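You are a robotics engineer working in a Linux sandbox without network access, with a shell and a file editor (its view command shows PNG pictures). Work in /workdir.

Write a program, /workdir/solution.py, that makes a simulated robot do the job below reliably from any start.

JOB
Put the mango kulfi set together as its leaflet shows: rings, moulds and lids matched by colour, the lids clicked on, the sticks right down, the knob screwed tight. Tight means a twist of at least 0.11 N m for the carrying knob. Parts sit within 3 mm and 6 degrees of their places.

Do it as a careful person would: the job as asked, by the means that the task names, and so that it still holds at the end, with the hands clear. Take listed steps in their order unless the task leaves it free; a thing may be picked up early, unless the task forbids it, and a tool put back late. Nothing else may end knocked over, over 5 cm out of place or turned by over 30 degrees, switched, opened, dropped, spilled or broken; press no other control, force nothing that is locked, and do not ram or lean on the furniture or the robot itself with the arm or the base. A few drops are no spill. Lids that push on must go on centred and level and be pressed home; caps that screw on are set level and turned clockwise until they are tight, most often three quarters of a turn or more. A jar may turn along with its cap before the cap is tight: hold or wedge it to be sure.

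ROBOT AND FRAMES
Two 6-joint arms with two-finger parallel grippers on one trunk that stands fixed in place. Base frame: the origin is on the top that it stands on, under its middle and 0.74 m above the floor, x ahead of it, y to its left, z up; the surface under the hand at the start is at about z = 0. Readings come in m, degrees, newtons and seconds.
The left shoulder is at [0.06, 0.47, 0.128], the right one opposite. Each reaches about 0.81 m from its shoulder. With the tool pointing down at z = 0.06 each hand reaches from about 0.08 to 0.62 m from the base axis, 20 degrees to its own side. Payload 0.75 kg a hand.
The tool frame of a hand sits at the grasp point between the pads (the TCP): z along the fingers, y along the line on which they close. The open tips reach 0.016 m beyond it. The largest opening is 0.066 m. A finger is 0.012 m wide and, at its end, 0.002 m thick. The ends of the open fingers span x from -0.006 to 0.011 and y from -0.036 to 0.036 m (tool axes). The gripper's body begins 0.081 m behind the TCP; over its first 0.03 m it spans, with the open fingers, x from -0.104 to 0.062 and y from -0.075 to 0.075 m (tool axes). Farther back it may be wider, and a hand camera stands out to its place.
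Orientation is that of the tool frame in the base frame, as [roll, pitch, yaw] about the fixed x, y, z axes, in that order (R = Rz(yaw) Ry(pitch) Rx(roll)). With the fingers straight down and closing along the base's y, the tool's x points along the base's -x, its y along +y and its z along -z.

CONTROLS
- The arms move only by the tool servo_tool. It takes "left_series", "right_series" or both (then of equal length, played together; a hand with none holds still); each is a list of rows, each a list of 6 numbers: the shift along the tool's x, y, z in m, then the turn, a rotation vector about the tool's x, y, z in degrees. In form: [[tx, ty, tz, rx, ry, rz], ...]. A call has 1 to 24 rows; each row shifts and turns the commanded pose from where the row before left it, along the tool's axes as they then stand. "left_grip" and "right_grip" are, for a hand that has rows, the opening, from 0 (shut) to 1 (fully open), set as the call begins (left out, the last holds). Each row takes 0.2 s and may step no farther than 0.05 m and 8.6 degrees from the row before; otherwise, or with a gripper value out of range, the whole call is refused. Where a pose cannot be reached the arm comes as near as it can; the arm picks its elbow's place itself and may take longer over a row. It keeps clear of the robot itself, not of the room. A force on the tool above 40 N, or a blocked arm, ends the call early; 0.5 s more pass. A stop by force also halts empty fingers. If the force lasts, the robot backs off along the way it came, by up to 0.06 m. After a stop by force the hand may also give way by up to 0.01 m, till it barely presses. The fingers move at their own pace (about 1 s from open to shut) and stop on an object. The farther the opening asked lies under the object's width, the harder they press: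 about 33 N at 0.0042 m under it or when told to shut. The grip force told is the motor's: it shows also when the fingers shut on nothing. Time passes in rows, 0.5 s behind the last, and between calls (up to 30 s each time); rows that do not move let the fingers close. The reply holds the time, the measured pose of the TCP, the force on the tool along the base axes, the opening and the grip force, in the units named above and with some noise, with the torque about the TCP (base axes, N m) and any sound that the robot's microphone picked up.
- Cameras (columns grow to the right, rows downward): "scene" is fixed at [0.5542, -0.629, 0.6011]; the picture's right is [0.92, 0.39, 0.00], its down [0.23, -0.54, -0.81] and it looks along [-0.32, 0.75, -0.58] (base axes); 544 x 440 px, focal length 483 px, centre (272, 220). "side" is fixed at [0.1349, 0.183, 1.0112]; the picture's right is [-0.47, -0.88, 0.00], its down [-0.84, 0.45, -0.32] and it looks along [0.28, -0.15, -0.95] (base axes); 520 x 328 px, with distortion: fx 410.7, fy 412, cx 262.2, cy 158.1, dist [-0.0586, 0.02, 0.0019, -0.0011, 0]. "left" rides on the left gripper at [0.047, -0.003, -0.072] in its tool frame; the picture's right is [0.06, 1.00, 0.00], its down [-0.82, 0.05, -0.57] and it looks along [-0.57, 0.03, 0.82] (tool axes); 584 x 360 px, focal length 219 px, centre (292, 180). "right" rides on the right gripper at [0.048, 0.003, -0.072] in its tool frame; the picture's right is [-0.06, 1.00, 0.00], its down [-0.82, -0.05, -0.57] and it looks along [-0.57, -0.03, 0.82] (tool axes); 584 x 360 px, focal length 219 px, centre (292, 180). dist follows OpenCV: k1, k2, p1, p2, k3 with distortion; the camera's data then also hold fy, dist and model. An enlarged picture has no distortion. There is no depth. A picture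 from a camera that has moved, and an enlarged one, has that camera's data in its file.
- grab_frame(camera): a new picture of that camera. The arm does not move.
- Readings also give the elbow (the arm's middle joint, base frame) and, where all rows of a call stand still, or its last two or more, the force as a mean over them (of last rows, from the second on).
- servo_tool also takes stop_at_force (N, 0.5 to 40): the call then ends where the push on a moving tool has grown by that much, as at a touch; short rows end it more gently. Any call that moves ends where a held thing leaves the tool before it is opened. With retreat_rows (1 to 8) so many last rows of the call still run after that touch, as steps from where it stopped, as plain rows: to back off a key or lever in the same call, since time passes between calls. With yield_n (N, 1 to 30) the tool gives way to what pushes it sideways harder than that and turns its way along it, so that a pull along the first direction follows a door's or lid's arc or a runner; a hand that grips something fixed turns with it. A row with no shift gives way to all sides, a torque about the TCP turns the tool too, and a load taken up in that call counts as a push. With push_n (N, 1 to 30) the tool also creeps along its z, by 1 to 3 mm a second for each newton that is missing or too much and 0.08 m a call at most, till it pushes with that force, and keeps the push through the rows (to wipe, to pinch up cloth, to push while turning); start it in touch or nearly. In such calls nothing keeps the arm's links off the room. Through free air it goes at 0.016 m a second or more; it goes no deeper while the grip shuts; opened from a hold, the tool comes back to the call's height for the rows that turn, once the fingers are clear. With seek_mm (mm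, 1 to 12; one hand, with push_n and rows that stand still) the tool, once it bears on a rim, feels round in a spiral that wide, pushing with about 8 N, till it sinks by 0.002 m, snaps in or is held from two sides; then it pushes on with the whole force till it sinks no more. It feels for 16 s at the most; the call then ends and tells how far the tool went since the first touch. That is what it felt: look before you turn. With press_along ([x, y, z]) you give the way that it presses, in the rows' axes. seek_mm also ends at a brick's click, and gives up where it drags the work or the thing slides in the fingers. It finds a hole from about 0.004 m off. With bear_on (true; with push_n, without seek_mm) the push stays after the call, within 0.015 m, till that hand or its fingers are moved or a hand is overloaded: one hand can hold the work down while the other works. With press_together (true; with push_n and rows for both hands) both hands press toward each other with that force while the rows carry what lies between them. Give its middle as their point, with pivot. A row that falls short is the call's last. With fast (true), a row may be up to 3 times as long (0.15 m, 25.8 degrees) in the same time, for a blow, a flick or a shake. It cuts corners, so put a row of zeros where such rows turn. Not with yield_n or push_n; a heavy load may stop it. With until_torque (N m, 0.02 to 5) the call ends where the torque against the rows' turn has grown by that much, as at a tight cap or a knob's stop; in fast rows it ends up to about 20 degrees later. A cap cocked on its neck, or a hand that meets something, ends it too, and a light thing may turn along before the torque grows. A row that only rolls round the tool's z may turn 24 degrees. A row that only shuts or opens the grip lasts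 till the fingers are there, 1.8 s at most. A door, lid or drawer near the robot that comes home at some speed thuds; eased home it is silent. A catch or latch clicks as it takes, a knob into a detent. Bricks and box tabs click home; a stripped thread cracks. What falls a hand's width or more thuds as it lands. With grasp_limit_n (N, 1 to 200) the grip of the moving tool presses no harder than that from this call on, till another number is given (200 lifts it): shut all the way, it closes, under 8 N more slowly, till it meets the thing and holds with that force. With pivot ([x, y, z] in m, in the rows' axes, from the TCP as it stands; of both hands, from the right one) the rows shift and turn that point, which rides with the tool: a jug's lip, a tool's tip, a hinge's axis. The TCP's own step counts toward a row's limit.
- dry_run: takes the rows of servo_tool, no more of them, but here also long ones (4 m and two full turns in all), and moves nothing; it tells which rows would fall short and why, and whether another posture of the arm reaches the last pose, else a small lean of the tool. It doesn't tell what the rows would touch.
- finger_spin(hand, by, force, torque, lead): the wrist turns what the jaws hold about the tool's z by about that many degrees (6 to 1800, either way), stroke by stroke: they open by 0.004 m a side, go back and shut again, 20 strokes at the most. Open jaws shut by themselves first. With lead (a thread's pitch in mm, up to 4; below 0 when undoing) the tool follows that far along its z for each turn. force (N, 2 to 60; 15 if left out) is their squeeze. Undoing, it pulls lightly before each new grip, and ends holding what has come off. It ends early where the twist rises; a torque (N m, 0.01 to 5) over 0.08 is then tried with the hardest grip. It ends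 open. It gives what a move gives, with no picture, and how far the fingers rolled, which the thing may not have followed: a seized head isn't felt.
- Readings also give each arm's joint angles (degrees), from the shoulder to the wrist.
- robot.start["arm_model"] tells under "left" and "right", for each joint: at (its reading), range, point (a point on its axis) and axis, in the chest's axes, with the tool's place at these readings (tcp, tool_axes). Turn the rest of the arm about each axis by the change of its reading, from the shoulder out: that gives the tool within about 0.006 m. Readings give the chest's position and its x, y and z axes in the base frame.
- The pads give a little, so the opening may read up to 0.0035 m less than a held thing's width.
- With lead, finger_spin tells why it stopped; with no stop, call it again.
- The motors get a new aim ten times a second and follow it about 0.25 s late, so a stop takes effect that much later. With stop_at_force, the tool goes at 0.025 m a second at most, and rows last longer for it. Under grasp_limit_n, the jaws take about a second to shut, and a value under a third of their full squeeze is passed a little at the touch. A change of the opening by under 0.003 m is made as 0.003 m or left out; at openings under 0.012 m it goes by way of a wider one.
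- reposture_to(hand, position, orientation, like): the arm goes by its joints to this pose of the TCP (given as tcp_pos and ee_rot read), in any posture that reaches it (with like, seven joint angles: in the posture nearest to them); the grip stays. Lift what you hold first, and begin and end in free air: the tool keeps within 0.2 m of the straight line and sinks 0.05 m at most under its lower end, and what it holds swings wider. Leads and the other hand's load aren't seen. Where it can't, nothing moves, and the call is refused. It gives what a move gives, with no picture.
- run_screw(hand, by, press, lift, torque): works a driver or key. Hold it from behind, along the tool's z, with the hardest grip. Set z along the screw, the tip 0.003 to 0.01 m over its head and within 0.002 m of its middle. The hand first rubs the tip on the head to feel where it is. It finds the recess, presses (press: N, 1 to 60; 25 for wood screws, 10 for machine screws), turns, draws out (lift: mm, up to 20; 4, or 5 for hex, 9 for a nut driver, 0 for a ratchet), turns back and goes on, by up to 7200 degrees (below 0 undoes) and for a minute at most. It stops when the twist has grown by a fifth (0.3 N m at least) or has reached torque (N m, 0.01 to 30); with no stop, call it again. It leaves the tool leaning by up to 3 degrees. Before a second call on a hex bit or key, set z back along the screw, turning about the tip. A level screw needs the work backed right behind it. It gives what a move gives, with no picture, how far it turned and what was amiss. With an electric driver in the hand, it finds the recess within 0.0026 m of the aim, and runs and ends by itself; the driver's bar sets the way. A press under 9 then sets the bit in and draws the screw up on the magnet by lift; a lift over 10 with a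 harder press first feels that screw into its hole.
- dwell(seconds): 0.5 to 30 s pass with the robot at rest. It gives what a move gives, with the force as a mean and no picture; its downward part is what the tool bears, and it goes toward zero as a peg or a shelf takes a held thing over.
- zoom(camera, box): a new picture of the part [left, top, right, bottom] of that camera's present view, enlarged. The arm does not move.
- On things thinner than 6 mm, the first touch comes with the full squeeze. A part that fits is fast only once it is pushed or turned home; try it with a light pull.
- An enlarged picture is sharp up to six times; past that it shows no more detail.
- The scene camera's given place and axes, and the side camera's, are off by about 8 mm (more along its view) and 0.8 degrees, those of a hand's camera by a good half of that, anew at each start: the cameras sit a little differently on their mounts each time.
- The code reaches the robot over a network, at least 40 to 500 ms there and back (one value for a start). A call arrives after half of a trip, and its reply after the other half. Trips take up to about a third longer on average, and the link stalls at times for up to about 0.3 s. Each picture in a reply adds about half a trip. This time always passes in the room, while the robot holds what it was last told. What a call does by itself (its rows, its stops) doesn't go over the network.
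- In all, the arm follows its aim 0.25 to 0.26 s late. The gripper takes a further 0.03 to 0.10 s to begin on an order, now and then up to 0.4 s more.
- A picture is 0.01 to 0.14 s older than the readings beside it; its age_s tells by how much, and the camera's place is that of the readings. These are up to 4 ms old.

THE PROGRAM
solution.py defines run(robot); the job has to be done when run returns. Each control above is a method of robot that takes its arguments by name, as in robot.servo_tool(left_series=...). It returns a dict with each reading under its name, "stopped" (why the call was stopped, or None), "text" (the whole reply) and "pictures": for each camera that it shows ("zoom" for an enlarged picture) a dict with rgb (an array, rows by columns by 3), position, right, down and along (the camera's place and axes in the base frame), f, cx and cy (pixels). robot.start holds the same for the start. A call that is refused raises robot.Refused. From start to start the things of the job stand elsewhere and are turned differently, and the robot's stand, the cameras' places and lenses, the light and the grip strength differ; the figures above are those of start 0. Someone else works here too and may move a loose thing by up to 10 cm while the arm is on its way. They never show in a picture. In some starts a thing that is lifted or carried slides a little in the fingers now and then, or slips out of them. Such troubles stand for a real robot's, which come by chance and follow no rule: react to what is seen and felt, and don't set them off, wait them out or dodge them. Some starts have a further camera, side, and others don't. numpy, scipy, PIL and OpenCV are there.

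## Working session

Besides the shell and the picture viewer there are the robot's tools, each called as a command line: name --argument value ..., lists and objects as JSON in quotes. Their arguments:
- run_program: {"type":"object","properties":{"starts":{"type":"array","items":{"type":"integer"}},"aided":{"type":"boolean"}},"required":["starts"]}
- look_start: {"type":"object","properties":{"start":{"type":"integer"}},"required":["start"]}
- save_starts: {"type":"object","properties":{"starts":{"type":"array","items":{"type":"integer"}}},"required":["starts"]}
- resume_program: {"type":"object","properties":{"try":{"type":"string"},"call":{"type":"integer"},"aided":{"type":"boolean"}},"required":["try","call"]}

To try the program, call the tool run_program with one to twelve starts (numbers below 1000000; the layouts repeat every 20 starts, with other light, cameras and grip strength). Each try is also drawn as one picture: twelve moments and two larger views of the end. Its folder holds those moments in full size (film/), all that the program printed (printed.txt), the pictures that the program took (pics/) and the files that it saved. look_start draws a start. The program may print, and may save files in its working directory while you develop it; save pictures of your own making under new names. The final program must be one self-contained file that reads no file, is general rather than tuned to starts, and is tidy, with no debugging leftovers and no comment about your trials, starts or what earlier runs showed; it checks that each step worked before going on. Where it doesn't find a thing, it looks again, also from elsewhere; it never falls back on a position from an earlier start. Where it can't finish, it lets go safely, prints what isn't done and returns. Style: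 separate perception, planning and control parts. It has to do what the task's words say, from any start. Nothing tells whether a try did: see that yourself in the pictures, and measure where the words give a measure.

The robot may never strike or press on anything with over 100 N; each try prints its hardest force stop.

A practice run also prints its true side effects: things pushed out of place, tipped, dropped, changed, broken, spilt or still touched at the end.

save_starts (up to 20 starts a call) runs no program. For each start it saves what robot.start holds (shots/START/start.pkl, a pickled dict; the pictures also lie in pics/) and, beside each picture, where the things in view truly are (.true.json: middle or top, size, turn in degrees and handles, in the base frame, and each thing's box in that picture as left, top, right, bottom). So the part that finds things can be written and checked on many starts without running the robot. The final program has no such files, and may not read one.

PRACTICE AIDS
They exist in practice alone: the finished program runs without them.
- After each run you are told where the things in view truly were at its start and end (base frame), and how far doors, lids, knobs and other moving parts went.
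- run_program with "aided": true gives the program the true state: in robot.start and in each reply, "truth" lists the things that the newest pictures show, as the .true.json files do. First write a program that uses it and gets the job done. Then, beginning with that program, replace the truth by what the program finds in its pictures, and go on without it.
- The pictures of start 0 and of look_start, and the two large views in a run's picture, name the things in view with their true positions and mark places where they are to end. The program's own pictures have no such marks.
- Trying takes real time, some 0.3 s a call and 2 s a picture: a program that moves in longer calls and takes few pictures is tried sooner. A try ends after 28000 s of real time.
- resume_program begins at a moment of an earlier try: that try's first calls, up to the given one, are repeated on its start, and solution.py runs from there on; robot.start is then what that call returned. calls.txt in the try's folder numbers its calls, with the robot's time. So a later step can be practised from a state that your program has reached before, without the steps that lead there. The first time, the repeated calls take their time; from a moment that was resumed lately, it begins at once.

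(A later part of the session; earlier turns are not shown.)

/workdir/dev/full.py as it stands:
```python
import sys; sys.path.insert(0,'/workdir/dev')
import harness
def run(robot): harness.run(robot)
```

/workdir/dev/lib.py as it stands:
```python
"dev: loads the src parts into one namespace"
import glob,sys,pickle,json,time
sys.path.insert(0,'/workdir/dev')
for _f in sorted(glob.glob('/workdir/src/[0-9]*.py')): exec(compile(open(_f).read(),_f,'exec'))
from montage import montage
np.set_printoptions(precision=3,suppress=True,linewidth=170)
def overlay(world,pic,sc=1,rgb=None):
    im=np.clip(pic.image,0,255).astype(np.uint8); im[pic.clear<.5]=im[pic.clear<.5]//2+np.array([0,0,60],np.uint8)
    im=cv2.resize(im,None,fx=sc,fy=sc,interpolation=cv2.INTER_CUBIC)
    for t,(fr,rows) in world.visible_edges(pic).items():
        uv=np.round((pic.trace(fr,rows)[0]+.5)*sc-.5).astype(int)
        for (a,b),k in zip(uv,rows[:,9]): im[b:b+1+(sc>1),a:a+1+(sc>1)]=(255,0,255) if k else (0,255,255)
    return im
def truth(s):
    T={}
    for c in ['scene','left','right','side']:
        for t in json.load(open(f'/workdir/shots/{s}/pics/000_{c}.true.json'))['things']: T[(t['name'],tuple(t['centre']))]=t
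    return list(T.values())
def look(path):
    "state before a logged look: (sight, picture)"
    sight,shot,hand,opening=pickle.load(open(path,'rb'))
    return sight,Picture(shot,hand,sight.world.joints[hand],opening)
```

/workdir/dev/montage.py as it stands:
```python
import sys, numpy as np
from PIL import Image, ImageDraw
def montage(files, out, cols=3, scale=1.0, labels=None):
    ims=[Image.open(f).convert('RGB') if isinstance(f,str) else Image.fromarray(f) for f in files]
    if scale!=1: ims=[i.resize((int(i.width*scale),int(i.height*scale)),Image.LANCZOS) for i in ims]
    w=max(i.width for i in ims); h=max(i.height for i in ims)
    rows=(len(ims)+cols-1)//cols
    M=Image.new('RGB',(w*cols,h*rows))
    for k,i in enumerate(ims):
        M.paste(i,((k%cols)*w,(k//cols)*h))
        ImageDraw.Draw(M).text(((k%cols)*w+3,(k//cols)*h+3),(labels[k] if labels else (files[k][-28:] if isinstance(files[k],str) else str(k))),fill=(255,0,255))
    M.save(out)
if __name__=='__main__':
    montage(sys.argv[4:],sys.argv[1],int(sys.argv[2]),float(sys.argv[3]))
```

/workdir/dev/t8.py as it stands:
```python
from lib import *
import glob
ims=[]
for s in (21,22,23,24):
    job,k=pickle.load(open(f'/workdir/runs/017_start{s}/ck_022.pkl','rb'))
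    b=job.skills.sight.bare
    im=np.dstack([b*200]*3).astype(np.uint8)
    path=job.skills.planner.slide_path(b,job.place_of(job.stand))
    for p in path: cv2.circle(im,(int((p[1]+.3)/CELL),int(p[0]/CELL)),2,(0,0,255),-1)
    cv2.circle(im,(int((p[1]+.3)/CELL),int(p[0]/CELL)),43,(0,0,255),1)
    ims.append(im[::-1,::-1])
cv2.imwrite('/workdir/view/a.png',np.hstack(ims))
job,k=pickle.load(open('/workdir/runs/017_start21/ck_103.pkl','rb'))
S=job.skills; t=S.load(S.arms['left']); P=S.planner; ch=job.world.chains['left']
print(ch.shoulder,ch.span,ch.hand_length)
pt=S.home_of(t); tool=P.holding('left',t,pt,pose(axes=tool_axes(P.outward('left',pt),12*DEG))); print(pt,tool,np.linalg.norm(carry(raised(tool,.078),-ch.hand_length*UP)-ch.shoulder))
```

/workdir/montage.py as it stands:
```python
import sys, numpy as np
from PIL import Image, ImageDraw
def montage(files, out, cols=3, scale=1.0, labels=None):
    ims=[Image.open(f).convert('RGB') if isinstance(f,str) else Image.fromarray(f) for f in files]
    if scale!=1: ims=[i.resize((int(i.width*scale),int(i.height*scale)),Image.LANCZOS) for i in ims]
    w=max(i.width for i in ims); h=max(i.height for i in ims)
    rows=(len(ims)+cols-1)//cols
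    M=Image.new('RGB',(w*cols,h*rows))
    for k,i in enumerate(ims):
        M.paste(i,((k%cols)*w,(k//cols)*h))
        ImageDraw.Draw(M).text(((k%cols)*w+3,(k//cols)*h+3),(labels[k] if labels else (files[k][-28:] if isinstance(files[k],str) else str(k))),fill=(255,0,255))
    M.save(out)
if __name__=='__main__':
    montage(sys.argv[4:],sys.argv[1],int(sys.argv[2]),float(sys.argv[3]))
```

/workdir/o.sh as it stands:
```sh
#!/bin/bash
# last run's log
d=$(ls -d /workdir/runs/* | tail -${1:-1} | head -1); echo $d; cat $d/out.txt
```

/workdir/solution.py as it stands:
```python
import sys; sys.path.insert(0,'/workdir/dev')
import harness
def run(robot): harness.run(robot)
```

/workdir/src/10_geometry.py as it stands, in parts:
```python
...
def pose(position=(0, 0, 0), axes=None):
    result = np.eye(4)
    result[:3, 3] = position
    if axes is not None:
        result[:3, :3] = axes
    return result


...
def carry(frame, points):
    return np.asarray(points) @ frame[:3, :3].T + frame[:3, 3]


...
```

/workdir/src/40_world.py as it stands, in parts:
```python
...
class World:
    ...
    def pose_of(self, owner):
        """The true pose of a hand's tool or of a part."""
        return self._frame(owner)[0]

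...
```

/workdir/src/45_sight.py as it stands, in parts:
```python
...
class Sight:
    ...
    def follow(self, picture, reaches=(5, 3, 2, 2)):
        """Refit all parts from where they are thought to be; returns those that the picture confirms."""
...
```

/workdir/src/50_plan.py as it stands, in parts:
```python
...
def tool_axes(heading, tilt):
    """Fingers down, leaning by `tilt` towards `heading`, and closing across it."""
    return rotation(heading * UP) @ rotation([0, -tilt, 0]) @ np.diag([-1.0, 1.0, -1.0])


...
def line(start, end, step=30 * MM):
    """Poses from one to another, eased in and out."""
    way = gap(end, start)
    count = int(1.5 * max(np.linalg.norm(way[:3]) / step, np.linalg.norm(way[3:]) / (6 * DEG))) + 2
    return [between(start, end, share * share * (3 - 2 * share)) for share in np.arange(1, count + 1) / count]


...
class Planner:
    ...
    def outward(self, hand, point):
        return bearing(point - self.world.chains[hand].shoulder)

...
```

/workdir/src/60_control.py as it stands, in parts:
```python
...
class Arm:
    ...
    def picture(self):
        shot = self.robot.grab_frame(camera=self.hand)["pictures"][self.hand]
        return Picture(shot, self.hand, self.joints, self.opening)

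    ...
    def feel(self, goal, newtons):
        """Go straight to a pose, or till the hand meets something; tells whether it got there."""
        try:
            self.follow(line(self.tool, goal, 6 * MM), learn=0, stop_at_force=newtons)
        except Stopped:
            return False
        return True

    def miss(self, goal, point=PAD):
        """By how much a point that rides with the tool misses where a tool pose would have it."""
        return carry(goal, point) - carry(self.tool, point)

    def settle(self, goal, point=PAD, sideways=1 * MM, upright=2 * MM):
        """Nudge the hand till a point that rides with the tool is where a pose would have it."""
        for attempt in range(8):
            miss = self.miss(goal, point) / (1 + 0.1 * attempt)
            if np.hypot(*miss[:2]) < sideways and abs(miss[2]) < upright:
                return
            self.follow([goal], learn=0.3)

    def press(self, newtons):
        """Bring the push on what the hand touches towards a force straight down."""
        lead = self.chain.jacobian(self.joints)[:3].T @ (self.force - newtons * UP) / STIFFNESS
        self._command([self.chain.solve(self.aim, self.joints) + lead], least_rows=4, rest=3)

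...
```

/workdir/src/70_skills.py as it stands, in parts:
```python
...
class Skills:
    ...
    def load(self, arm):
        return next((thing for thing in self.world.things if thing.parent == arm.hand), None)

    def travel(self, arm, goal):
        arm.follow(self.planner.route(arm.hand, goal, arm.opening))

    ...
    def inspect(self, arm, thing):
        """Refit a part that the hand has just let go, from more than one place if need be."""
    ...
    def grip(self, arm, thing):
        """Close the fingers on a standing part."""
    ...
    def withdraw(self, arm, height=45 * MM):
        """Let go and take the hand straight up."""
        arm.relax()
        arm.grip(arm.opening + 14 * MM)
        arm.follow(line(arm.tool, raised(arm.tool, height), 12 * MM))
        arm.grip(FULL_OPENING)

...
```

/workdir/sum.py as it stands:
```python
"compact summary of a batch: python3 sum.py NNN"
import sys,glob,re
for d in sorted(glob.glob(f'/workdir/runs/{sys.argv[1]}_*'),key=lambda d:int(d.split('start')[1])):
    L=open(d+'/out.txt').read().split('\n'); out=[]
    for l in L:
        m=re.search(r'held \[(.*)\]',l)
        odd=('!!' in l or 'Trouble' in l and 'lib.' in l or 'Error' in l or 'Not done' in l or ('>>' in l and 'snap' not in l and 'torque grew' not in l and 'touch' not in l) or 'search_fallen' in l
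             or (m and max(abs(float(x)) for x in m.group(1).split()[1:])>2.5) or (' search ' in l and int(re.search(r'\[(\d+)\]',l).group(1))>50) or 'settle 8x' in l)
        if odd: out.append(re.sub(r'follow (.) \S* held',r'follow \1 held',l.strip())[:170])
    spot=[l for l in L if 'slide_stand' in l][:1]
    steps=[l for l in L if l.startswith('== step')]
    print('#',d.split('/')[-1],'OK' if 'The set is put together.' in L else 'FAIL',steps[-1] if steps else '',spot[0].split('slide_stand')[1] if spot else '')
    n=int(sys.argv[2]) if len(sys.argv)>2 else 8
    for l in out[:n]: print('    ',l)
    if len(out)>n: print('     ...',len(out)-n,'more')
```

resume_program --try "017_start23" --call 323

```text
start 23: the program ran to its end; ended at 762 s after 31 calls; force stops 0; side effects: none; picture: runs/019_start23/film.png
truly, at the start (base frame, m): kulfi stand middle [0.389, 0.072, 0.047], turned 125.0 degrees; red kulfi mould middle [0.45, 0.33, 0.045], turned -90.0 degrees; yellow kulfi mould middle [0.36, 0.37, 0.045], turned -90.0 degrees; green kulfi mould middle [0.45, 0.41, 0.045], turned -90.0 degrees; blue kulfi mould middle [0.45, 0.25, 0.045], turned -90.0 degrees; white kulfi mould middle [0.36, 0.29, 0.045], turned -90.0 degrees; bamboo stick middle [0.457, -0.108, 0.069], turned -89.0 degrees; bamboo stick middle [0.457, -0.153, 0.069], turned -89.0 degrees; bamboo stick middle [0.458, -0.198, 0.069], turned -89.0 degrees; bamboo stick middle [0.459, -0.243, 0.069], turned -89.0 degrees; bamboo stick middle [0.459, -0.288, 0.069], turned -89.0 degrees; red mould lid middle [0.364, -0.28, 0.015], turned -89.0 degrees; yellow mould lid middle [0.362, -0.12, 0.015], turned -89.0 degrees; green mould lid middle [0.277, -0.161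, 0.015], turned -89.0 degrees; blue mould lid middle [0.363, -0.2, 0.015], turned -89.0 degrees; white mould lid middle [0.279, -0.241, 0.015], turned -89.0 degrees
truly, at the end (base frame, m): kulfi stand middle [0.189, 0.001, 0.047], turned 117.0 degrees; red kulfi mould middle [0.24, 0.028, 0.055], turned -144.0 degrees; yellow kulfi mould middle [0.181, 0.056, 0.055], turned -143.0 degrees; green kulfi mould middle [0.135, 0.01, 0.055], turned -162.0 degrees; blue kulfi mould middle [0.164, -0.049, 0.055], turned -139.0 degrees; white kulfi mould middle [0.23, -0.039, 0.055], turned -129.0 degrees; bamboo stick middle [0.182, 0.055, 0.083], turned -36.0 degrees; bamboo stick middle [0.24, 0.028, 0.083], turned -42.0 degrees; bamboo stick middle [0.135, 0.009, 0.083], turned -15.0 degrees; bamboo stick middle [0.23, -0.04, 0.083], turned -46.0 degrees; bamboo stick middle [0.164, -0.049, 0.083], turned -38.0 degrees; red mould lid middle [0.24, 0.028, 0.095], turned -37.0 degrees; yellow mould lid middle [0.181, 0.056, 0.095], turned -89.0 degrees; green mould lid middle [0.135, 0.01, 0.095], turned -62.0 degrees; blue mould lid middle [0.164, -0.049, 0.095], turned -9.0 degrees; white mould lid middle [0.23, -0.039, 0.095], turned -81.0 degrees
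```

```bash
cd /workdir && ./o.sh | grep -v " follow " | cut -c1-150; cp dev/full.py solution.py
```

```text
/workdir/runs/019_start23
   [329] settle 1x [1.4 0.9 -1.2]->[-0.7 0.1 -0.4] 
   [330] grip bamboo stick at [460.4 -288.1 4.0] open 4.4 head 24 tilt 22 clear 217 
   [340] settle 5x [-1.5 -0.5 0.2]->[0.3 1.4 0.4] 
   [341] lower bamboo stick off 1.0 z 1.6 tilt 0.2 F[-0.1 0.1 3.0] 
   [342] press 5 F[0.5 0.9 5.0] z136.4 
   [343] press 10 F[-0.0 0.5 9.4] z136.4 
   [344] press 15 F[-0.1 1.2 13.3] z136.4 
   [345] press 20 F[-0.1 -0.9 14.4] z136.3 
   [346] press 26 F[1.8 5.7 16.2] z130.3 
   [347] press 30 F[1.1 2.6 22.2] z124.9 
   [348] press 34 F[0.5 2.5 33.0] z124.6 
   [349] press 34 F[0.1 0.8 30.0] z124.5 
   [354] inspect bamboo stick off 0.7 z 0.5 tilt 0.3 
```

```bash
cd /workdir && cat > solution.py <<'E'
import sys; sys.path.insert(0,'/workdir/dev')
import harness
from lib import *
def after(job,spy):
    S=job.skills; w=job.world; st=max(job.sticks,key=lambda s:w.pose_of(s)[1,3])
    arm=S.use('left'); tip=np.array([3,0,16])*MM
    def goal(h): p=carry(w.pose_of(st),(0.13+h)*UP); return pose(p,tool_axes(S.planner.outward('left',p),0))@pose(-tip)
    S.travel(arm,goal(.03)); S.sight.follow(arm.picture()); arm.grip(0)
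    arm.follow(line(arm.tool,goal(.004),.004)); arm.settle(goal(.004),tip); arm.feel(goal(-.002),10)
    for n in (5,10,15,20,26,30,34,34): arm.press(n); print(arm.miss(goal(0),tip)/MM)
    S.withdraw(arm); S.inspect(arm,st)
def run(robot): harness.run(robot,resume='017_start23/ck_343.pkl',last=0,after=after)
E
```

```text
(no output)
```

resume_program --try "017_start23" --call 343

```text
start 23: the program ran to its end; ended at 787 s after 21 calls; force stops 0; side effects: none; picture: runs/020_start23/film.png
truly, at the start (base frame, m): kulfi stand middle [0.389, 0.072, 0.047], turned 125.0 degrees; red kulfi mould middle [0.45, 0.33, 0.045], turned -90.0 degrees; yellow kulfi mould middle [0.36, 0.37, 0.045], turned -90.0 degrees; green kulfi mould middle [0.45, 0.41, 0.045], turned -90.0 degrees; blue kulfi mould middle [0.45, 0.25, 0.045], turned -90.0 degrees; white kulfi mould middle [0.36, 0.29, 0.045], turned -90.0 degrees; bamboo stick middle [0.457, -0.108, 0.069], turned -89.0 degrees; bamboo stick middle [0.457, -0.153, 0.069], turned -89.0 degrees; bamboo stick middle [0.458, -0.198, 0.069], turned -89.0 degrees; bamboo stick middle [0.459, -0.243, 0.069], turned -89.0 degrees; bamboo stick middle [0.459, -0.288, 0.069], turned -89.0 degrees; red mould lid middle [0.364, -0.28, 0.015], turned -89.0 degrees; yellow mould lid middle [0.362, -0.12, 0.015], turned -89.0 degrees; green mould lid middle [0.277, -0.161, 0.015], turned -89.0 degrees; blue mould lid middle [0.363, -0.2, 0.015], turned -89.0 degrees; white mould lid middle [0.279, -0.241, 0.015], turned -89.0 degrees
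truly, at the end (base frame, m): kulfi stand middle [0.189, 0.001, 0.047], turned 117.0 degrees; red kulfi mould middle [0.24, 0.028, 0.055], turned -144.0 degrees; yellow kulfi mould middle [0.181, 0.056, 0.055], turned -143.0 degrees; green kulfi mould middle [0.135, 0.01, 0.055], turned -162.0 degrees; blue kulfi mould middle [0.165, -0.05, 0.055], turned -139.0 degrees; white kulfi mould middle [0.23, -0.039, 0.055], turned -129.0 degrees; bamboo stick middle [0.181, 0.055, 0.083], turned -36.0 degrees; bamboo stick middle [0.24, 0.028, 0.083], turned -42.0 degrees; bamboo stick middle [0.135, 0.009, 0.083], turned -15.0 degrees; bamboo stick middle [0.23, -0.04, 0.083], turned -46.0 degrees; bamboo stick middle [0.165, -0.05, 0.083], turned -37.0 degrees; red mould lid middle [0.24, 0.028, 0.095], turned -37.0 degrees; yellow mould lid middle [0.181, 0.056, 0.095], turned -89.0 degrees; green mould lid middle [0.135, 0.01, 0.095], turned -62.0 degrees; blue mould lid middle [0.165, -0.05, 0.095], turned -10.0 degrees; white mould lid middle [0.23, -0.039, 0.095], turned -81.0 degrees
```

```bash
cd /workdir && ./o.sh | grep -v " follow " | cut -c1-150; cp dev/full.py solution.py
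```

```text
/workdir/runs/020_start23
   [350] settle 2x [0.6 -0.1 2.6]->[0.2 -0.1 0.0] 
   [352] press 5 F[-1.2 2.5 4.0] z163.8 
[-0.3035  0.8486 -0.5788]
   [353] press 10 F[-0.3 0.5 9.9] z163.7 
[-0.2982  0.7503 -0.4783]
   [354] press 15 F[0.6 -2.8 15.0] z163.6 
[ 0.0288  0.7599 -0.3814]
   [355] press 20 F[0.6 -2.8 18.3] z163.6 
[-0.1798  0.7866 -0.3767]
   [356] press 26 F[-0.3 0.5 23.0] z163.5 
[-0.2965  0.9405 -0.2688]
   [357] press 30 F[1.1 -3.7 29.5] z163.5 
[-0.3049  0.9672 -0.2648]
   [358] press 34 F[-0.7 4.1 27.1] z163.5 
[-0.3135  1.094  -0.2614]
   [359] press 34 F[-0.1 1.4 33.0] z163.4 
[-0.1514  0.7861 -0.1686]
   [364] inspect bamboo stick off 1.2 z -1.1 tilt 0.2 
```

run_program --starts '[25,26,27,28,29,30,31,32]'

```text
start 25: the program ran to its end; ended at 855 s after 429 calls; force stops 0; side effects: none; picture: runs/021_start25/film.png
truly, at the start (base frame, m): kulfi stand middle [0.338, 0.066, 0.047], turned -91.0 degrees; red kulfi mould middle [0.426, 0.305, 0.045], turned -96.0 degrees; yellow kulfi mould middle [0.34, 0.354, 0.045], turned -96.0 degrees; green kulfi mould middle [0.434, 0.384, 0.045], turned -96.0 degrees; blue kulfi mould middle [0.417, 0.225, 0.045], turned -96.0 degrees; white kulfi mould middle [0.332, 0.275, 0.045], turned -96.0 degrees; bamboo stick middle [0.436, -0.102, 0.069], turned -90.0 degrees; bamboo stick middle [0.435, -0.147, 0.069], turned -90.0 degrees; bamboo stick middle [0.435, -0.192, 0.069], turned -90.0 degrees; bamboo stick middle [0.435, -0.237, 0.069], turned -90.0 degrees; bamboo stick middle [0.434, -0.282, 0.069], turned -90.0 degrees; red mould lid middle [0.34, -0.271, 0.015], turned -90.0 degrees; yellow mould lid middle [0.341, -0.111, 0.015], turned -90.0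 degrees; green mould lid middle [0.255, -0.151, 0.015], turned -90.0 degrees; blue mould lid middle [0.34, -0.191, 0.015], turned -90.0 degrees; white mould lid middle [0.255, -0.231, 0.015], turned -90.0 degrees
truly, at the end (base frame, m): kulfi stand middle [0.213, 0.029, 0.047], turned -103.0 degrees; red kulfi mould middle [0.158, 0.043, 0.055], turned -151.0 degrees; yellow kulfi mould middle [0.184, -0.018, 0.055], turned -148.0 degrees; green kulfi mould middle [0.249, -0.012, 0.055], turned -154.0 degrees; blue kulfi mould middle [0.263, 0.051, 0.055], turned -129.0 degrees; white kulfi mould middle [0.207, 0.085, 0.055], turned -131.0 degrees; bamboo stick middle [0.207, 0.084, 0.083], turned -42.0 degrees; bamboo stick middle [0.263, 0.051, 0.083], turned -48.0 degrees; bamboo stick middle [0.158, 0.042, 0.083], turned -26.0 degrees; bamboo stick middle [0.25, -0.013, 0.083], turned -29.0 degrees; bamboo stick middle [0.184, -0.017, 0.083], turned -44.0 degrees; red mould lid middle [0.158, 0.043, 0.095], turned -20.0 degrees; yellow mould lid middle [0.184, -0.018, 0.095], turned -30.0 degrees; green mould lid middle [0.249, -0.012, 0.095], turned -102.0 degrees; blue mould lid middle [0.263, 0.051, 0.095], turned -113.0 degrees; white mould lid middle [0.207, 0.085, 0.095], turned -68.0 degrees

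start 26: the program ran to its end; ended at 878 s after 420 calls; force stops 0; side effects: none; picture: runs/021_start26/film.png
truly, at the start (base frame, m): kulfi stand middle [0.305, 0.065, 0.047], turned -41.0 degrees; red kulfi mould middle [0.45, 0.33, 0.045], turned -90.0 degrees; yellow kulfi mould middle [0.36, 0.37, 0.045], turned -90.0 degrees; green kulfi mould middle [0.45, 0.41, 0.045], turned -90.0 degrees; blue kulfi mould middle [0.45, 0.25, 0.045], turned -90.0 degrees; white kulfi mould middle [0.36, 0.29, 0.045], turned -90.0 degrees; bamboo stick middle [0.456, -0.113, 0.069], turned -88.0 degrees; bamboo stick middle [0.457, -0.158, 0.069], turned -88.0 degrees; bamboo stick middle [0.459, -0.203, 0.069], turned -88.0 degrees; bamboo stick middle [0.46, -0.248, 0.069], turned -88.0 degrees; bamboo stick middle [0.462, -0.293, 0.069], turned -88.0 degrees; red mould lid middle [0.367, -0.287, 0.015], turned -88.0 degrees; yellow mould lid middle [0.361, -0.127, 0.015], turned -88.0 degrees; green mould lid middle [0.278, -0.17, 0.015], turned -88.0 degrees; blue mould lid middle [0.364, -0.207, 0.015], turned -88.0 degrees; white mould lid middle [0.28, -0.25, 0.015], turned -88.0 degrees
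truly, at the end (base frame, m): kulfi stand middle [0.214, 0.003, 0.047], turned -43.0 degrees; red kulfi mould middle [0.176, -0.037, 0.055], turned -151.0 degrees; yellow kulfi mould middle [0.242, -0.045, 0.055], turned -142.0 degrees; green kulfi mould middle [0.269, 0.013, 0.055], turned -148.0 degrees; blue kulfi mould middle [0.222, 0.059, 0.055], turned -131.0 degrees; white kulfi mould middle [0.164, 0.028, 0.055], turned -143.0 degrees; bamboo stick middle [0.223, 0.058, 0.083], turned -42.0 degrees; bamboo stick middle [0.269, 0.012, 0.083], turned -47.0 degrees; bamboo stick middle [0.164, 0.029, 0.083], turned -34.0 degrees; bamboo stick middle [0.242, -0.044, 0.083], turned -48.0 degrees; bamboo stick middle [0.177, -0.037, 0.083], turned -40.0 degrees; red mould lid middle [0.176, -0.037, 0.095], turned -16.0 degrees; yellow mould lid middle [0.242, -0.045, 0.095], turned -146.0 degrees; green mould lid middle [0.269, 0.013, 0.095], turned -47.0 degrees; blue mould lid middle [0.222, 0.059, 0.095], turned -9.0 degrees; white mould lid middle [0.164, 0.028, 0.095], turned -57.0 degrees

start 27: the program ran to its end; ended at 951 s after 457 calls; force stops 0; side effects: none; picture: runs/021_start27/film.png
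truly, at the start (base frame, m): kulfi stand middle [0.34, 0.058, 0.047], turned -102.0 degrees; red kulfi mould middle [0.439, 0.326, 0.045], turned -92.0 degrees; yellow kulfi mould middle [0.35, 0.369, 0.045], turned -92.0 degrees; green kulfi mould middle [0.441, 0.406, 0.045], turned -92.0 degrees; blue kulfi mould middle [0.437, 0.246, 0.045], turned -92.0 degrees; white kulfi mould middle [0.348, 0.289, 0.045], turned -92.0 degrees; bamboo stick middle [0.423, -0.102, 0.069], turned -89.0 degrees; bamboo stick middle [0.424, -0.147, 0.069], turned -89.0 degrees; bamboo stick middle [0.425, -0.192, 0.069], turned -89.0 degrees; bamboo stick middle [0.426, -0.237, 0.069], turned -89.0 degrees; bamboo stick middle [0.427, -0.282, 0.069], turned -89.0 degrees; red mould lid middle [0.332, -0.274, 0.015], turned -89.0 degrees; yellow mould lid middle [0.328, -0.114, 0.015], turned -89.0 degrees; green mould lid middle [0.244, -0.156, 0.015], turned -89.0 degrees; blue mould lid middle [0.33, -0.194, 0.015], turned -89.0 degrees; white mould lid middle [0.246, -0.236, 0.015], turned -89.0 degrees
truly, at the end (base frame, m): kulfi stand middle [0.212, 0.011, 0.047], turned -125.0 degrees; red kulfi mould middle [0.167, 0.043, 0.055], turned -168.0 degrees; yellow kulfi mould middle [0.167, -0.023, 0.055], turned -171.0 degrees; green kulfi mould middle [0.229, -0.042, 0.055], turned -175.0 degrees; blue kulfi mould middle [0.268, 0.012, 0.055], turned -151.0 degrees; white kulfi mould middle [0.229, 0.063, 0.055], turned -154.0 degrees; bamboo stick middle [0.229, 0.062, 0.083], turned -62.0 degrees; bamboo stick middle [0.268, 0.011, 0.083], turned -68.0 degrees; bamboo stick middle [0.167, 0.042, 0.083], turned -46.0 degrees; bamboo stick middle [0.229, -0.042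, 0.083], turned -70.0 degrees; bamboo stick middle [0.167, -0.024, 0.083], turned -66.0 degrees; red mould lid middle [0.167, 0.043, 0.095], turned -45.0 degrees; yellow mould lid middle [0.167, -0.023, 0.095], turned -122.0 degrees; green mould lid middle [0.229, -0.042, 0.095], turned -106.0 degrees; blue mould lid middle [0.268, 0.012, 0.095], turned -136.0 degrees; white mould lid middle [0.229, 0.063, 0.095], turned -59.0 degrees

start 28: the program ran to its end; ended at 832 s after 448 calls; force stops 0; side effects: none; picture: runs/021_start28/film.png
truly, at the start (base frame, m): kulfi stand middle [0.35, 0.055, 0.047], turned -71.0 degrees; red kulfi mould middle [0.415, 0.325, 0.045], turned -91.0 degrees; yellow kulfi mould middle [0.326, 0.367, 0.045], turned -91.0 degrees; green kulfi mould middle [0.416, 0.405, 0.045], turned -91.0 degrees; blue kulfi mould middle [0.413, 0.245, 0.045], turned -91.0 degrees; white kulfi mould middle [0.324, 0.287, 0.045], turned -91.0 degrees; bamboo stick middle [0.455, -0.11, 0.069], turned -90.0 degrees; bamboo stick middle [0.455, -0.155, 0.069], turned -90.0 degrees; bamboo stick middle [0.455, -0.2, 0.069], turned -90.0 degrees; bamboo stick middle [0.455, -0.245, 0.069], turned -90.0 degrees; bamboo stick middle [0.455, -0.29, 0.069], turned -90.0 degrees; red mould lid middle [0.36, -0.28, 0.015], turned -90.0 degrees; yellow mould lid middle [0.36, -0.12, 0.015], turned -90.0 degrees; green mould lid middle [0.275, -0.16, 0.015], turned -90.0 degrees; blue mould lid middle [0.36, -0.2, 0.015], turned -90.0 degrees; white mould lid middle [0.275, -0.24, 0.015], turned -90.0 degrees
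truly, at the end (base frame, m): kulfi stand middle [0.212, 0.021, 0.047], turned -74.0 degrees; red kulfi mould middle [0.159, 0.005, 0.055], turned -150.0 degrees; yellow kulfi mould middle [0.21, -0.034, 0.055], turned -149.0 degrees; green kulfi mould middle [0.265, 0.002, 0.055], turned -152.0 degrees; blue kulfi mould middle [0.248, 0.065, 0.055], turned -132.0 degrees; white kulfi mould middle [0.182, 0.068, 0.055], turned -134.0 degrees; bamboo stick middle [0.248, 0.065, 0.083], turned -49.0 degrees; bamboo stick middle [0.183, 0.068, 0.083], turned -31.0 degrees; bamboo stick middle [0.264, 0.002, 0.083], turned -39.0 degrees; bamboo stick middle [0.158, 0.004, 0.083], turned -43.0 degrees; bamboo stick middle [0.21, -0.034, 0.083], turned -51.0 degrees; red mould lid middle [0.159, 0.005, 0.095], turned -5.0 degrees; yellow mould lid middle [0.21, -0.034, 0.095], turned -107.0 degrees; green mould lid middle [0.265, 0.002, 0.095], turned -83.0 degrees; blue mould lid middle [0.248, 0.065, 0.095], turned -114.0 degrees; white mould lid middle [0.182, 0.068, 0.095], turned -94.0 degrees

start 29: the program ran to its end; ended at 883 s after 423 calls; force stops 0; side effects: none; picture: runs/021_start29/film.png
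truly, at the start (base frame, m): kulfi stand middle [0.33, 0.055, 0.047], turned -5.0 degrees; red kulfi mould middle [0.43, 0.321, 0.045], turned -82.0 degrees; yellow kulfi mould middle [0.336, 0.349, 0.045], turned -82.0 degrees; green kulfi mould middle [0.419, 0.401, 0.045], turned -82.0 degrees; blue kulfi mould middle [0.441, 0.242, 0.045], turned -82.0 degrees; white kulfi mould middle [0.346, 0.27, 0.045], turned -82.0 degrees; bamboo stick middle [0.413, -0.098, 0.069], turned -86.0 degrees; bamboo stick middle [0.416, -0.143, 0.069], turned -86.0 degrees; bamboo stick middle [0.419, -0.188, 0.069], turned -86.0 degrees; bamboo stick middle [0.422, -0.233, 0.069], turned -86.0 degrees; bamboo stick middle [0.425, -0.278, 0.069], turned -86.0 degrees; red mould lid middle [0.329, -0.274, 0.015], turned -86.0 degrees; yellow mould lid middle [0.319, -0.115, 0.015], turned -86.0 degrees; green mould lid middle [0.237, -0.16, 0.015], turned -86.0 degrees; blue mould lid middle [0.324, -0.194, 0.015], turned -86.0 degrees; white mould lid middle [0.242, -0.24, 0.015], turned -86.0 degrees
truly, at the end (base frame, m): kulfi stand middle [0.221, 0.021, 0.047], turned -13.0 degrees; red kulfi mould middle [0.209, -0.033, 0.055], turned -133.0 degrees; yellow kulfi mould middle [0.269, -0.007, 0.055], turned -129.0 degrees; green kulfi mould middle [0.264, 0.058, 0.055], turned -141.0 degrees; blue kulfi mould middle [0.2, 0.073, 0.055], turned -130.0 degrees; white kulfi mould middle [0.166, 0.017, 0.055], turned -130.0 degrees; bamboo stick middle [0.264, 0.058, 0.083], turned -47.0 degrees; bamboo stick middle [0.2, 0.072, 0.083], turned -40.0 degrees; bamboo stick middle [0.268, -0.007, 0.083], turned -36.0 degrees; bamboo stick middle [0.166, 0.017, 0.083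], turned -38.0 degrees; bamboo stick middle [0.209, -0.033, 0.083], turned -45.0 degrees; red mould lid middle [0.209, -0.033, 0.095], turned -23.0 degrees; yellow mould lid middle [0.269, -0.007, 0.095], turned -108.0 degrees; green mould lid middle [0.264, 0.058, 0.095], turned -85.0 degrees; blue mould lid middle [0.2, 0.073, 0.095], turned -107.0 degrees; white mould lid middle [0.166, 0.017, 0.095], turned -67.0 degrees

start 30: the program ran to its end; ended at 872 s after 426 calls; force stops 0; side effects: none; picture: runs/021_start30/film.png
truly, at the start (base frame, m): kulfi stand middle [0.385, 0.063, 0.047], turned -16.0 degrees; red kulfi mould middle [0.447, 0.314, 0.045], turned -89.0 degrees; yellow kulfi mould middle [0.357, 0.353, 0.045], turned -89.0 degrees; green kulfi mould middle [0.446, 0.394, 0.045], turned -89.0 degrees; blue kulfi mould middle [0.448, 0.234, 0.045], turned -89.0 degrees; white kulfi mould middle [0.358, 0.273, 0.045], turned -89.0 degrees; bamboo stick middle [0.456, -0.107, 0.069], turned -93.0 degrees; bamboo stick middle [0.454, -0.152, 0.069], turned -93.0 degrees; bamboo stick middle [0.451, -0.196, 0.069], turned -93.0 degrees; bamboo stick middle [0.449, -0.241, 0.069], turned -93.0 degrees; bamboo stick middle [0.446, -0.286, 0.069], turned -93.0 degrees; red mould lid middle [0.352, -0.271, 0.015], turned -93.0 degrees; yellow mould lid middle [0.36, -0.112, 0.015], turned -93.0 degrees; green mould lid middle [0.273, -0.147, 0.015], turned -93.0 degrees; blue mould lid middle [0.356, -0.191, 0.015], turned -93.0 degrees; white mould lid middle [0.269, -0.227, 0.015], turned -93.0 degrees
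truly, at the end (base frame, m): kulfi stand middle [0.205, 0.027, 0.047], turned -8.0 degrees; red kulfi mould middle [0.199, -0.028, 0.055], turned -143.0 degrees; yellow kulfi mould middle [0.256, 0.003, 0.055], turned -134.0 degrees; green kulfi mould middle [0.245, 0.067, 0.055], turned -145.0 degrees; blue kulfi mould middle [0.18, 0.076, 0.055], turned -132.0 degrees; white kulfi mould middle [0.151, 0.018, 0.055], turned -139.0 degrees; bamboo stick middle [0.245, 0.066, 0.083], turned -43.0 degrees; bamboo stick middle [0.18, 0.075, 0.083], turned -37.0 degrees; bamboo stick middle [0.256, 0.004, 0.083], turned -36.0 degrees; bamboo stick middle [0.151, 0.018, 0.083], turned -19.0 degrees; bamboo stick middle [0.199, -0.029, 0.083], turned -45.0 degrees; red mould lid middle [0.199, -0.028, 0.095], turned -27.0 degrees; yellow mould lid middle [0.256, 0.003, 0.095], turned -107.0 degrees; green mould lid middle [0.245, 0.067, 0.095], turned -81.0 degrees; blue mould lid middle [0.18, 0.076, 0.095], turned -105.0 degrees; white mould lid middle [0.151, 0.018, 0.095], turned -52.0 degrees

start 31: the program ran to its end; ended at 853 s after 433 calls; force stops 0; side effects: none; picture: runs/021_start31/film.png
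truly, at the start (base frame, m): kulfi stand middle [0.371, 0.065, 0.047], turned 25.0 degrees; red kulfi mould middle [0.45, 0.33, 0.045], turned -90.0 degrees; yellow kulfi mould middle [0.36, 0.37, 0.045], turned -90.0 degrees; green kulfi mould middle [0.45, 0.41, 0.045], turned -90.0 degrees; blue kulfi mould middle [0.45, 0.25, 0.045], turned -90.0 degrees; white kulfi mould middle [0.36, 0.29, 0.045], turned -90.0 degrees; bamboo stick middle [0.42, -0.111, 0.069], turned -89.0 degrees; bamboo stick middle [0.42, -0.156, 0.069], turned -89.0 degrees; bamboo stick middle [0.422, -0.201, 0.069], turned -89.0 degrees; bamboo stick middle [0.423, -0.246, 0.069], turned -89.0 degrees; bamboo stick middle [0.424, -0.291, 0.069], turned -89.0 degrees; red mould lid middle [0.329, -0.283, 0.015], turned -89.0 degrees; yellow mould lid middle [0.325, -0.123, 0.015], turned -89.0 degrees; green mould lid middle [0.241, -0.165, 0.015], turned -89.0 degrees; blue mould lid middle [0.327, -0.203, 0.015], turned -89.0 degrees; white mould lid middle [0.243, -0.245, 0.015], turned -89.0 degrees
truly, at the end (base frame, m): kulfi stand middle [0.192, 0.013, 0.047], turned 24.0 degrees; red kulfi mould middle [0.216, -0.038, 0.055], turned -147.0 degrees; yellow kulfi mould middle [0.248, 0.019, 0.055], turned -139.0 degrees; green kulfi mould middle [0.204, 0.069, 0.055], turned -150.0 degrees; blue kulfi mould middle [0.144, 0.042, 0.055], turned -145.0 degrees; white kulfi mould middle [0.151, -0.023, 0.055], turned -147.0 degrees; bamboo stick middle [0.205, 0.069, 0.083], turned -34.0 degrees; bamboo stick middle [0.248, 0.019, 0.083], turned -44.0 degrees; bamboo stick middle [0.145, 0.041, 0.083], turned -35.0 degrees; bamboo stick middle [0.216, -0.039, 0.083], turned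 -45.0 degrees; bamboo stick middle [0.151, -0.024, 0.083], turned -36.0 degrees; red mould lid middle [0.216, -0.038, 0.095], turned -56.0 degrees; yellow mould lid middle [0.248, 0.019, 0.095], turned -89.0 degrees; green mould lid middle [0.204, 0.069, 0.095], turned -72.0 degrees; blue mould lid middle [0.144, 0.042, 0.095], turned -115.0 degrees; white mould lid middle [0.151, -0.023, 0.095], turned -84.0 degrees

start 32: the program ran to its end; ended at 551 s after 321 calls; force stops 0; side effects: none; picture: runs/021_start32/film.png
truly, at the start (base frame, m): kulfi stand middle [0.332, 0.058, 0.047], turned 161.0 degrees; red kulfi mould middle [0.45, 0.33, 0.045], turned -90.0 degrees; yellow kulfi mould middle [0.36, 0.37, 0.045], turned -90.0 degrees; green kulfi mould middle [0.45, 0.41, 0.045], turned -90.0 degrees; blue kulfi mould middle [0.45, 0.25, 0.045], turned -90.0 degrees; white kulfi mould middle [0.36, 0.29, 0.045], turned -90.0 degrees; bamboo stick middle [0.439, -0.114, 0.069], turned -88.0 degrees; bamboo stick middle [0.44, -0.159, 0.069], turned -88.0 degrees; bamboo stick middle [0.441, -0.204, 0.069], turned -88.0 degrees; bamboo stick middle [0.442, -0.249, 0.069], turned -88.0 degrees; bamboo stick middle [0.444, -0.294, 0.069], turned -88.0 degrees; red mould lid middle [0.349, -0.286, 0.015], turned -88.0 degrees; yellow mould lid middle [0.344, -0.126, 0.015], turned -88.0 degrees; green mould lid middle [0.26, -0.169, 0.015], turned -88.0 degrees; blue mould lid middle [0.346, -0.206, 0.015], turned -88.0 degrees; white mould lid middle [0.262, -0.249, 0.015], turned -88.0 degrees
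truly, at the end (base frame, m): kulfi stand middle [0.202, 0.012, 0.047], turned 171.0 degrees; red kulfi mould middle [0.21, 0.068, 0.055], turned -135.0 degrees; yellow kulfi mould middle [0.152, 0.038, 0.055], turned -149.0 degrees; green kulfi mould middle [0.163, -0.027, 0.055], turned -160.0 degrees; blue kulfi mould middle [0.226, -0.037, 0.055], turned -133.0 degrees; white kulfi mould middle [0.256, 0.021, 0.055], turned -125.0 degrees; bamboo stick middle [0.439, -0.114, 0.069], turned -88.0 degrees; bamboo stick middle [0.44, -0.159, 0.069], turned -88.0 degrees; bamboo stick middle [0.441, -0.204, 0.069], turned -88.0 degrees; bamboo stick middle [0.443, -0.249, 0.069], turned -88.0 degrees; bamboo stick middle [0.444, -0.294, 0.069], turned -88.0 degrees; red mould lid middle [0.21, 0.067, 0.097], turned -25.0 degrees; yellow mould lid middle [0.344, -0.126, 0.015], turned -88.0 degrees; green mould lid middle [0.26, -0.169, 0.015], turned -88.0 degrees; blue mould lid middle [0.346, -0.206, 0.015], turned -88.0 degrees; white mould lid middle [0.262, -0.249, 0.015], turned -88.0 degrees
```

```bash
cd /workdir; python3 sum.py 021; sed -n '/step 7 done/,$p' runs/021_start32/out.txt | grep -v " follow " | cut -c1-130 | head -40
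```

```text
# 021_start25 OK == step 19 done at call 427, 190s  [210.1 27.5 -0.0] 
     [111] follow l held [0.7 -1.4 5.7 0.3 1.1 -0.1]
     [213] follow r held [2.6 -0.1 3.4 -0.4 4.5 0.2]
     [226] search r yelid
# 021_start26 OK == step 19 done at call 418, 186s  [213.4 5.2 0.0] 
     [94] follow l held [0.6 -1.1 3.2 0.5 0.9 -0.1]
# 021_start27 OK == step 19 done at call 454, 260s  [206.5 17.6 -0.0] 
     [106] !! grip: the red mould is not held as it should be
     [421] >> stopped in row 10 (left hand): the held thing left the tool; the commanded pose is now the measured one
     [421] !! stroke: stopped in row 10 (left hand): the held thing left the tool; the commanded pose is now the measured one
     [437] search l ststa (5s)
# 021_start28 OK == step 19 done at call 446, 172s  [217.0 22.9 0.0] 
     [320] follow r held [-1.0 -0.3 17.7 -0.4 -3.2 0.1]
     [325] >> stopped in row 13 (right hand): the force on the tool changed by as much as was asked; the commanded pose now lies on the row's line, as far along as the tool go
     [326] !! lower: the bamboo stick does not go in
     [330] follow r held [9.4 -0.6 -3.8 0.3 5.0 -0.1]
     [334] >> stopped in row 12 (right hand): the force on the tool changed by as much as was asked; the commanded pose now lies on the row's line, as far along as the tool go
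     [335] !! lower: the bamboo stick does not go in
     [339] follow r held [10.6 0.2 -5.3 -0.1 5.5 0.1]
     [341] follow r held [5.0 0.1 -2.9 0.1 2.6 -0.0]
# 021_start29 OK == step 19 done at call 421, 191s  [217.0 18.4 -0.0] 
# 021_start30 OK == step 19 done at call 424, 209s  [205.3 26.6 -0.0] 
# 021_start31 OK == step 19 done at call 431, 183s  [190.7 11.5 -0.0] 
     [136] follow l held [0.3 -0.0 2.8 -0.0 1.0 0.0]
     [150] search r grlid
# 021_start32 FAIL == step 7 done at call 147, 28s  [198.5 11.9 0.0] 
     lib.Trouble: it keeps going wrong
== step 7 done at call 147, 28s
   [155] settle 2x [-0.0 -2.3 -0.0]->[-0.3 -0.3 -0.9] 
   [156] grip red lid at [346.4 -287.1 4.0] open 43.4 head 17 tilt 18 clear 14 
   [165] settle 4x [-3.4 1.2 2.6]->[0.0 0.4 0.9] 
   [166] lower red lid off 1.1 z 4.0 tilt 0.1 F[0.3 0.3 1.9] 
   [167] press 12 F[0.5 2.5 11.9] z105.9 
   [168] press 20 F[-0.5 -1.9 14.2] z105.9 
   [169] press 26 F[-0.0 0.5 19.6] z101.9 
   [170] press 30 F[1.2 6.4 23.9] z100.5 
   [171] press 33 F[0.1 -0.4 30.0] z97.9 
   [172] press 35 F[0.2 2.2 34.7] z97.9 
   [174] >> heard: snap
   [177] inspect red lid off 2.0 z 1.3 tilt 0.4 
Trouble: the red lid does not sit right.
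   [187] grip red lid at [206.8 65.5 85.6] open 43.4 head 75 tilt 18 clear -5 
   [192] lower red lid off 0.7 z 2.8 tilt 0.0 F[1.2 0.3 1.8] 
   [193] press 12 F[-1.2 -3.4 10.2] z105.7 
   [194] press 20 F[-0.0 2.6 16.5] z105.6 
   [195] press 26 F[0.6 4.4 23.4] z105.4 
   [196] press 30 F[-0.2 -0.2 24.1] z105.2 
   [197] press 33 F[1.2 2.6 27.5] z97.9 
   [198] press 35 F[-0.1 -0.4 32.8] z97.8 
   [203] inspect red lid off 2.0 z 1.2 tilt 0.4 
Trouble: the red lid does not sit right.
   [213] settle 1x [-0.2 0.3 -1.9]->[-0.5 0.3 -0.2] 
   [214] grip red lid at [206.5 65.5 85.6] open 43.4 head 75 tilt 18 clear -7 
   [219] settle 1x [-1.1 -0.2 -1.4]->[-0.5 -0.1 0.5] 
   [220] lower red lid off 0.5 z 3.5 tilt 0.2 F[0.4 -0.6 3.2] 
   [221] press 12 F[-0.8 -1.9 10.4] z104.0 
   [222] press 20 F[1.1 5.0 16.2] z103.9 
   [223] press 26 F[0.4 2.6 24.9] z103.7 
   [224] press 30 F[-1.4 -4.6 24.1] z103.7 
   [225] press 33 F[1.6 4.1 26.8] z102.0 
   [226] press 35 F[1.3 3.7 32.0] z100.8 
   [231] inspect red lid off 0.3 z 1.2 tilt 0.4 
Trouble: the red lid does not sit right.
   [242] settle 2x [0.1 0.7 -1.6]->[-0.5 -1.4 0.1] 
   [243] grip red lid at [207.0 67.3 85.6] open 43.4 head 75 tilt 18 clear -7 
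   [248] settle 1x [-1.0 0.3 -2.1]->[-0.4 0.0 -0.3] 
   [249] lower red lid off 0.5 z 1.2 tilt 0.2 F[-0.5 -4.4 6.3] 
```

```bash
cd /workdir && python3 - <<'E'
import pickle,numpy as np
def show(run,a,b,h):
    L=pickle.load(open(f'runs/{run}/log.pkl','rb'))
    for n,name,k,r in L:
        if a<=n<=b and name=='servo_tool': print(n,len(k[h+'_series']),k.get(h+'_grip',''),r['clock'],r[h+'_tcp_pos'],r[h+'_contact_force'],r[h+'_opening'],r[h+'_grasp_force'],[l for l in r['text'].split('\n') if l.startswith(('heard','stopped'))])
show('021_start32',166,176,'right'); print()
show('021_start27',417,426,'left')
E
sed -n '/step 18 done/,$p' runs/021_start27/out.txt | grep "stroke\|inspect\|Trouble\|grip" | cut -c1-120 | tail -16; sed -i "s/017_start{s}/021_start{s}/; s/(21,22,23,24)/(25,28,29,30)/; /ck_103/,\$d" dev/t8.py; cd dev; python3 t8.py; cd ..; python3 montage.py view/b.png 2 0.6 runs/021_start28/ov/{320,330,339,341}.jpg;  python3 -c "
import cv2,numpy as np
a=cv2.imread('view/a.png');b=cv2.imread('view/b.png');a=cv2.resize(a,(b.shape[1],a.shape[0]*b.shape[1]//a.shape[1]));cv2.imwrite('view/a.png',np.vstack([a,b]))"
```

```text
166 5  321.8 [0.2107, 0.0648, 0.1112] [0.3, 0.3, 1.9] 0.0434 32.6 []
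167 7  323.8 [0.2105, 0.065, 0.1087] [1.0, 3.4, 12.7] 0.0434 33.5 []
168 7  325.9 [0.2105, 0.0646, 0.1087] [-1.2, -3.8, 14.0] 0.0434 33.4 []
169 7  327.9 [0.2105, 0.064, 0.1047] [0.6, 1.8, 19.4] 0.0434 32.6 []
170 7  330.0 [0.2102, 0.0639, 0.1033] [2.1, 8.0, 24.4] 0.0434 32.3 []
171 7  332.0 [0.2098, 0.063, 0.1007] [-0.9, -2.5, 25.4] 0.0434 33.1 []
172 7  334.0 [0.2097, 0.063, 0.1007] [0.5, 1.3, 34.7] 0.0434 33.2 []
173 3  335.3 [0.2099, 0.0625, 0.1008] [-0.6, -1.2, -2.1] 0.0434 33.0 []
174 1 0.8696969696969696 336.3 [0.2107, 0.0622, 0.1007] [0.7, 3.0, -0.1] 0.0574 0.1 ['heard: snap']
175 7  338.4 [0.2109, 0.0618, 0.1429] [-0.4, 0.9, -3.3] 0.0574 0.2 []
176 1 1.0 339.4 [0.2112, 0.062, 0.1433] [0.6, 2.4, -2.6] 0.0661 0.0 []

418 15  877.4 [0.2094, 0.0124, 0.1747] [-0.9, 1.1, -1.0] 0.066 0.1 []
419 2  878.6 [0.2097, 0.0115, 0.1724] [1.1, -3.1, 2.4] 0.066 0.0 []
420 1 0.0 882.5 [0.2092, 0.0115, 0.1711] [0.4, -0.9, 0.6] 0.031 7.3 []
421 15  886.8 [0.2381, 0.024, 0.1714] [-0.5, 3.4, -1.8] 0.0184 0.6 ['stopped in row 10 (left hand): the held thing left the tool; the commanded pose is now the measured one']
422 3  888.2 [0.2409, 0.0242, 0.1715] [4.4, -5.2, 5.2] 0.0 12.7 []
423 1 0.21212121212121213 889.4 [0.239, 0.0246, 0.1716] [3.6, -1.7, 2.5] 0.014 0.1 []
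424 7  891.8 [0.235, 0.0244, 0.2149] [-2.4, 5.8, -2.7] 0.014 0.0 []
425 1 1.0 893.3 [0.2346, 0.0242, 0.2162] [-1.4, 4.1, -2.6] 0.0656 0.1 []
426 12  896.5 [0.2345, 0.0233, 0.217] [-0.5, 0.1, 0.8] 0.0656 0.0 []
   [392] inspect black knob off 0.6 z 4.8 tilt 0.8 
   [392] stroke firm False resisted False at [207.2 17.5] yaw 25.9 
   [398] inspect black knob off 0.5 z 3.7 tilt 0.7 
   [398] stroke firm False resisted False at [207.2 17.7] yaw 25.9 
   [405] inspect black knob off 0.4 z 2.8 tilt 0.4 
   [405] stroke firm False resisted False at [206.9 17.9] yaw 25.9 
   [411] inspect black knob off 0.2 z 1.7 tilt 0.2 
   [411] stroke firm False resisted False at [206.9 17.9] yaw 25.9 
   [417] inspect black knob off 0.2 z 0.7 tilt 0.2 
   [417] stroke firm False resisted False at [207.2 17.8] yaw 25.8 
   [421] !! stroke: stopped in row 10 (left hand): the held thing left the tool; the commanded pose is now the measured 
Trouble: stopped in row 10 (left hand): the held thing left the tool; the commanded pose is now the measured one.
   [437] inspect black knob off 2.9 z 2.5 tilt 1.8 
   [437] stroke firm False resisted True at [208.1 11.1] yaw 0.7 
   [450] inspect black knob off 0.3 z 0.1 tilt 0.3 
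   [450] stroke firm True resisted True at [207.3 9.7] yaw 0.5 
```

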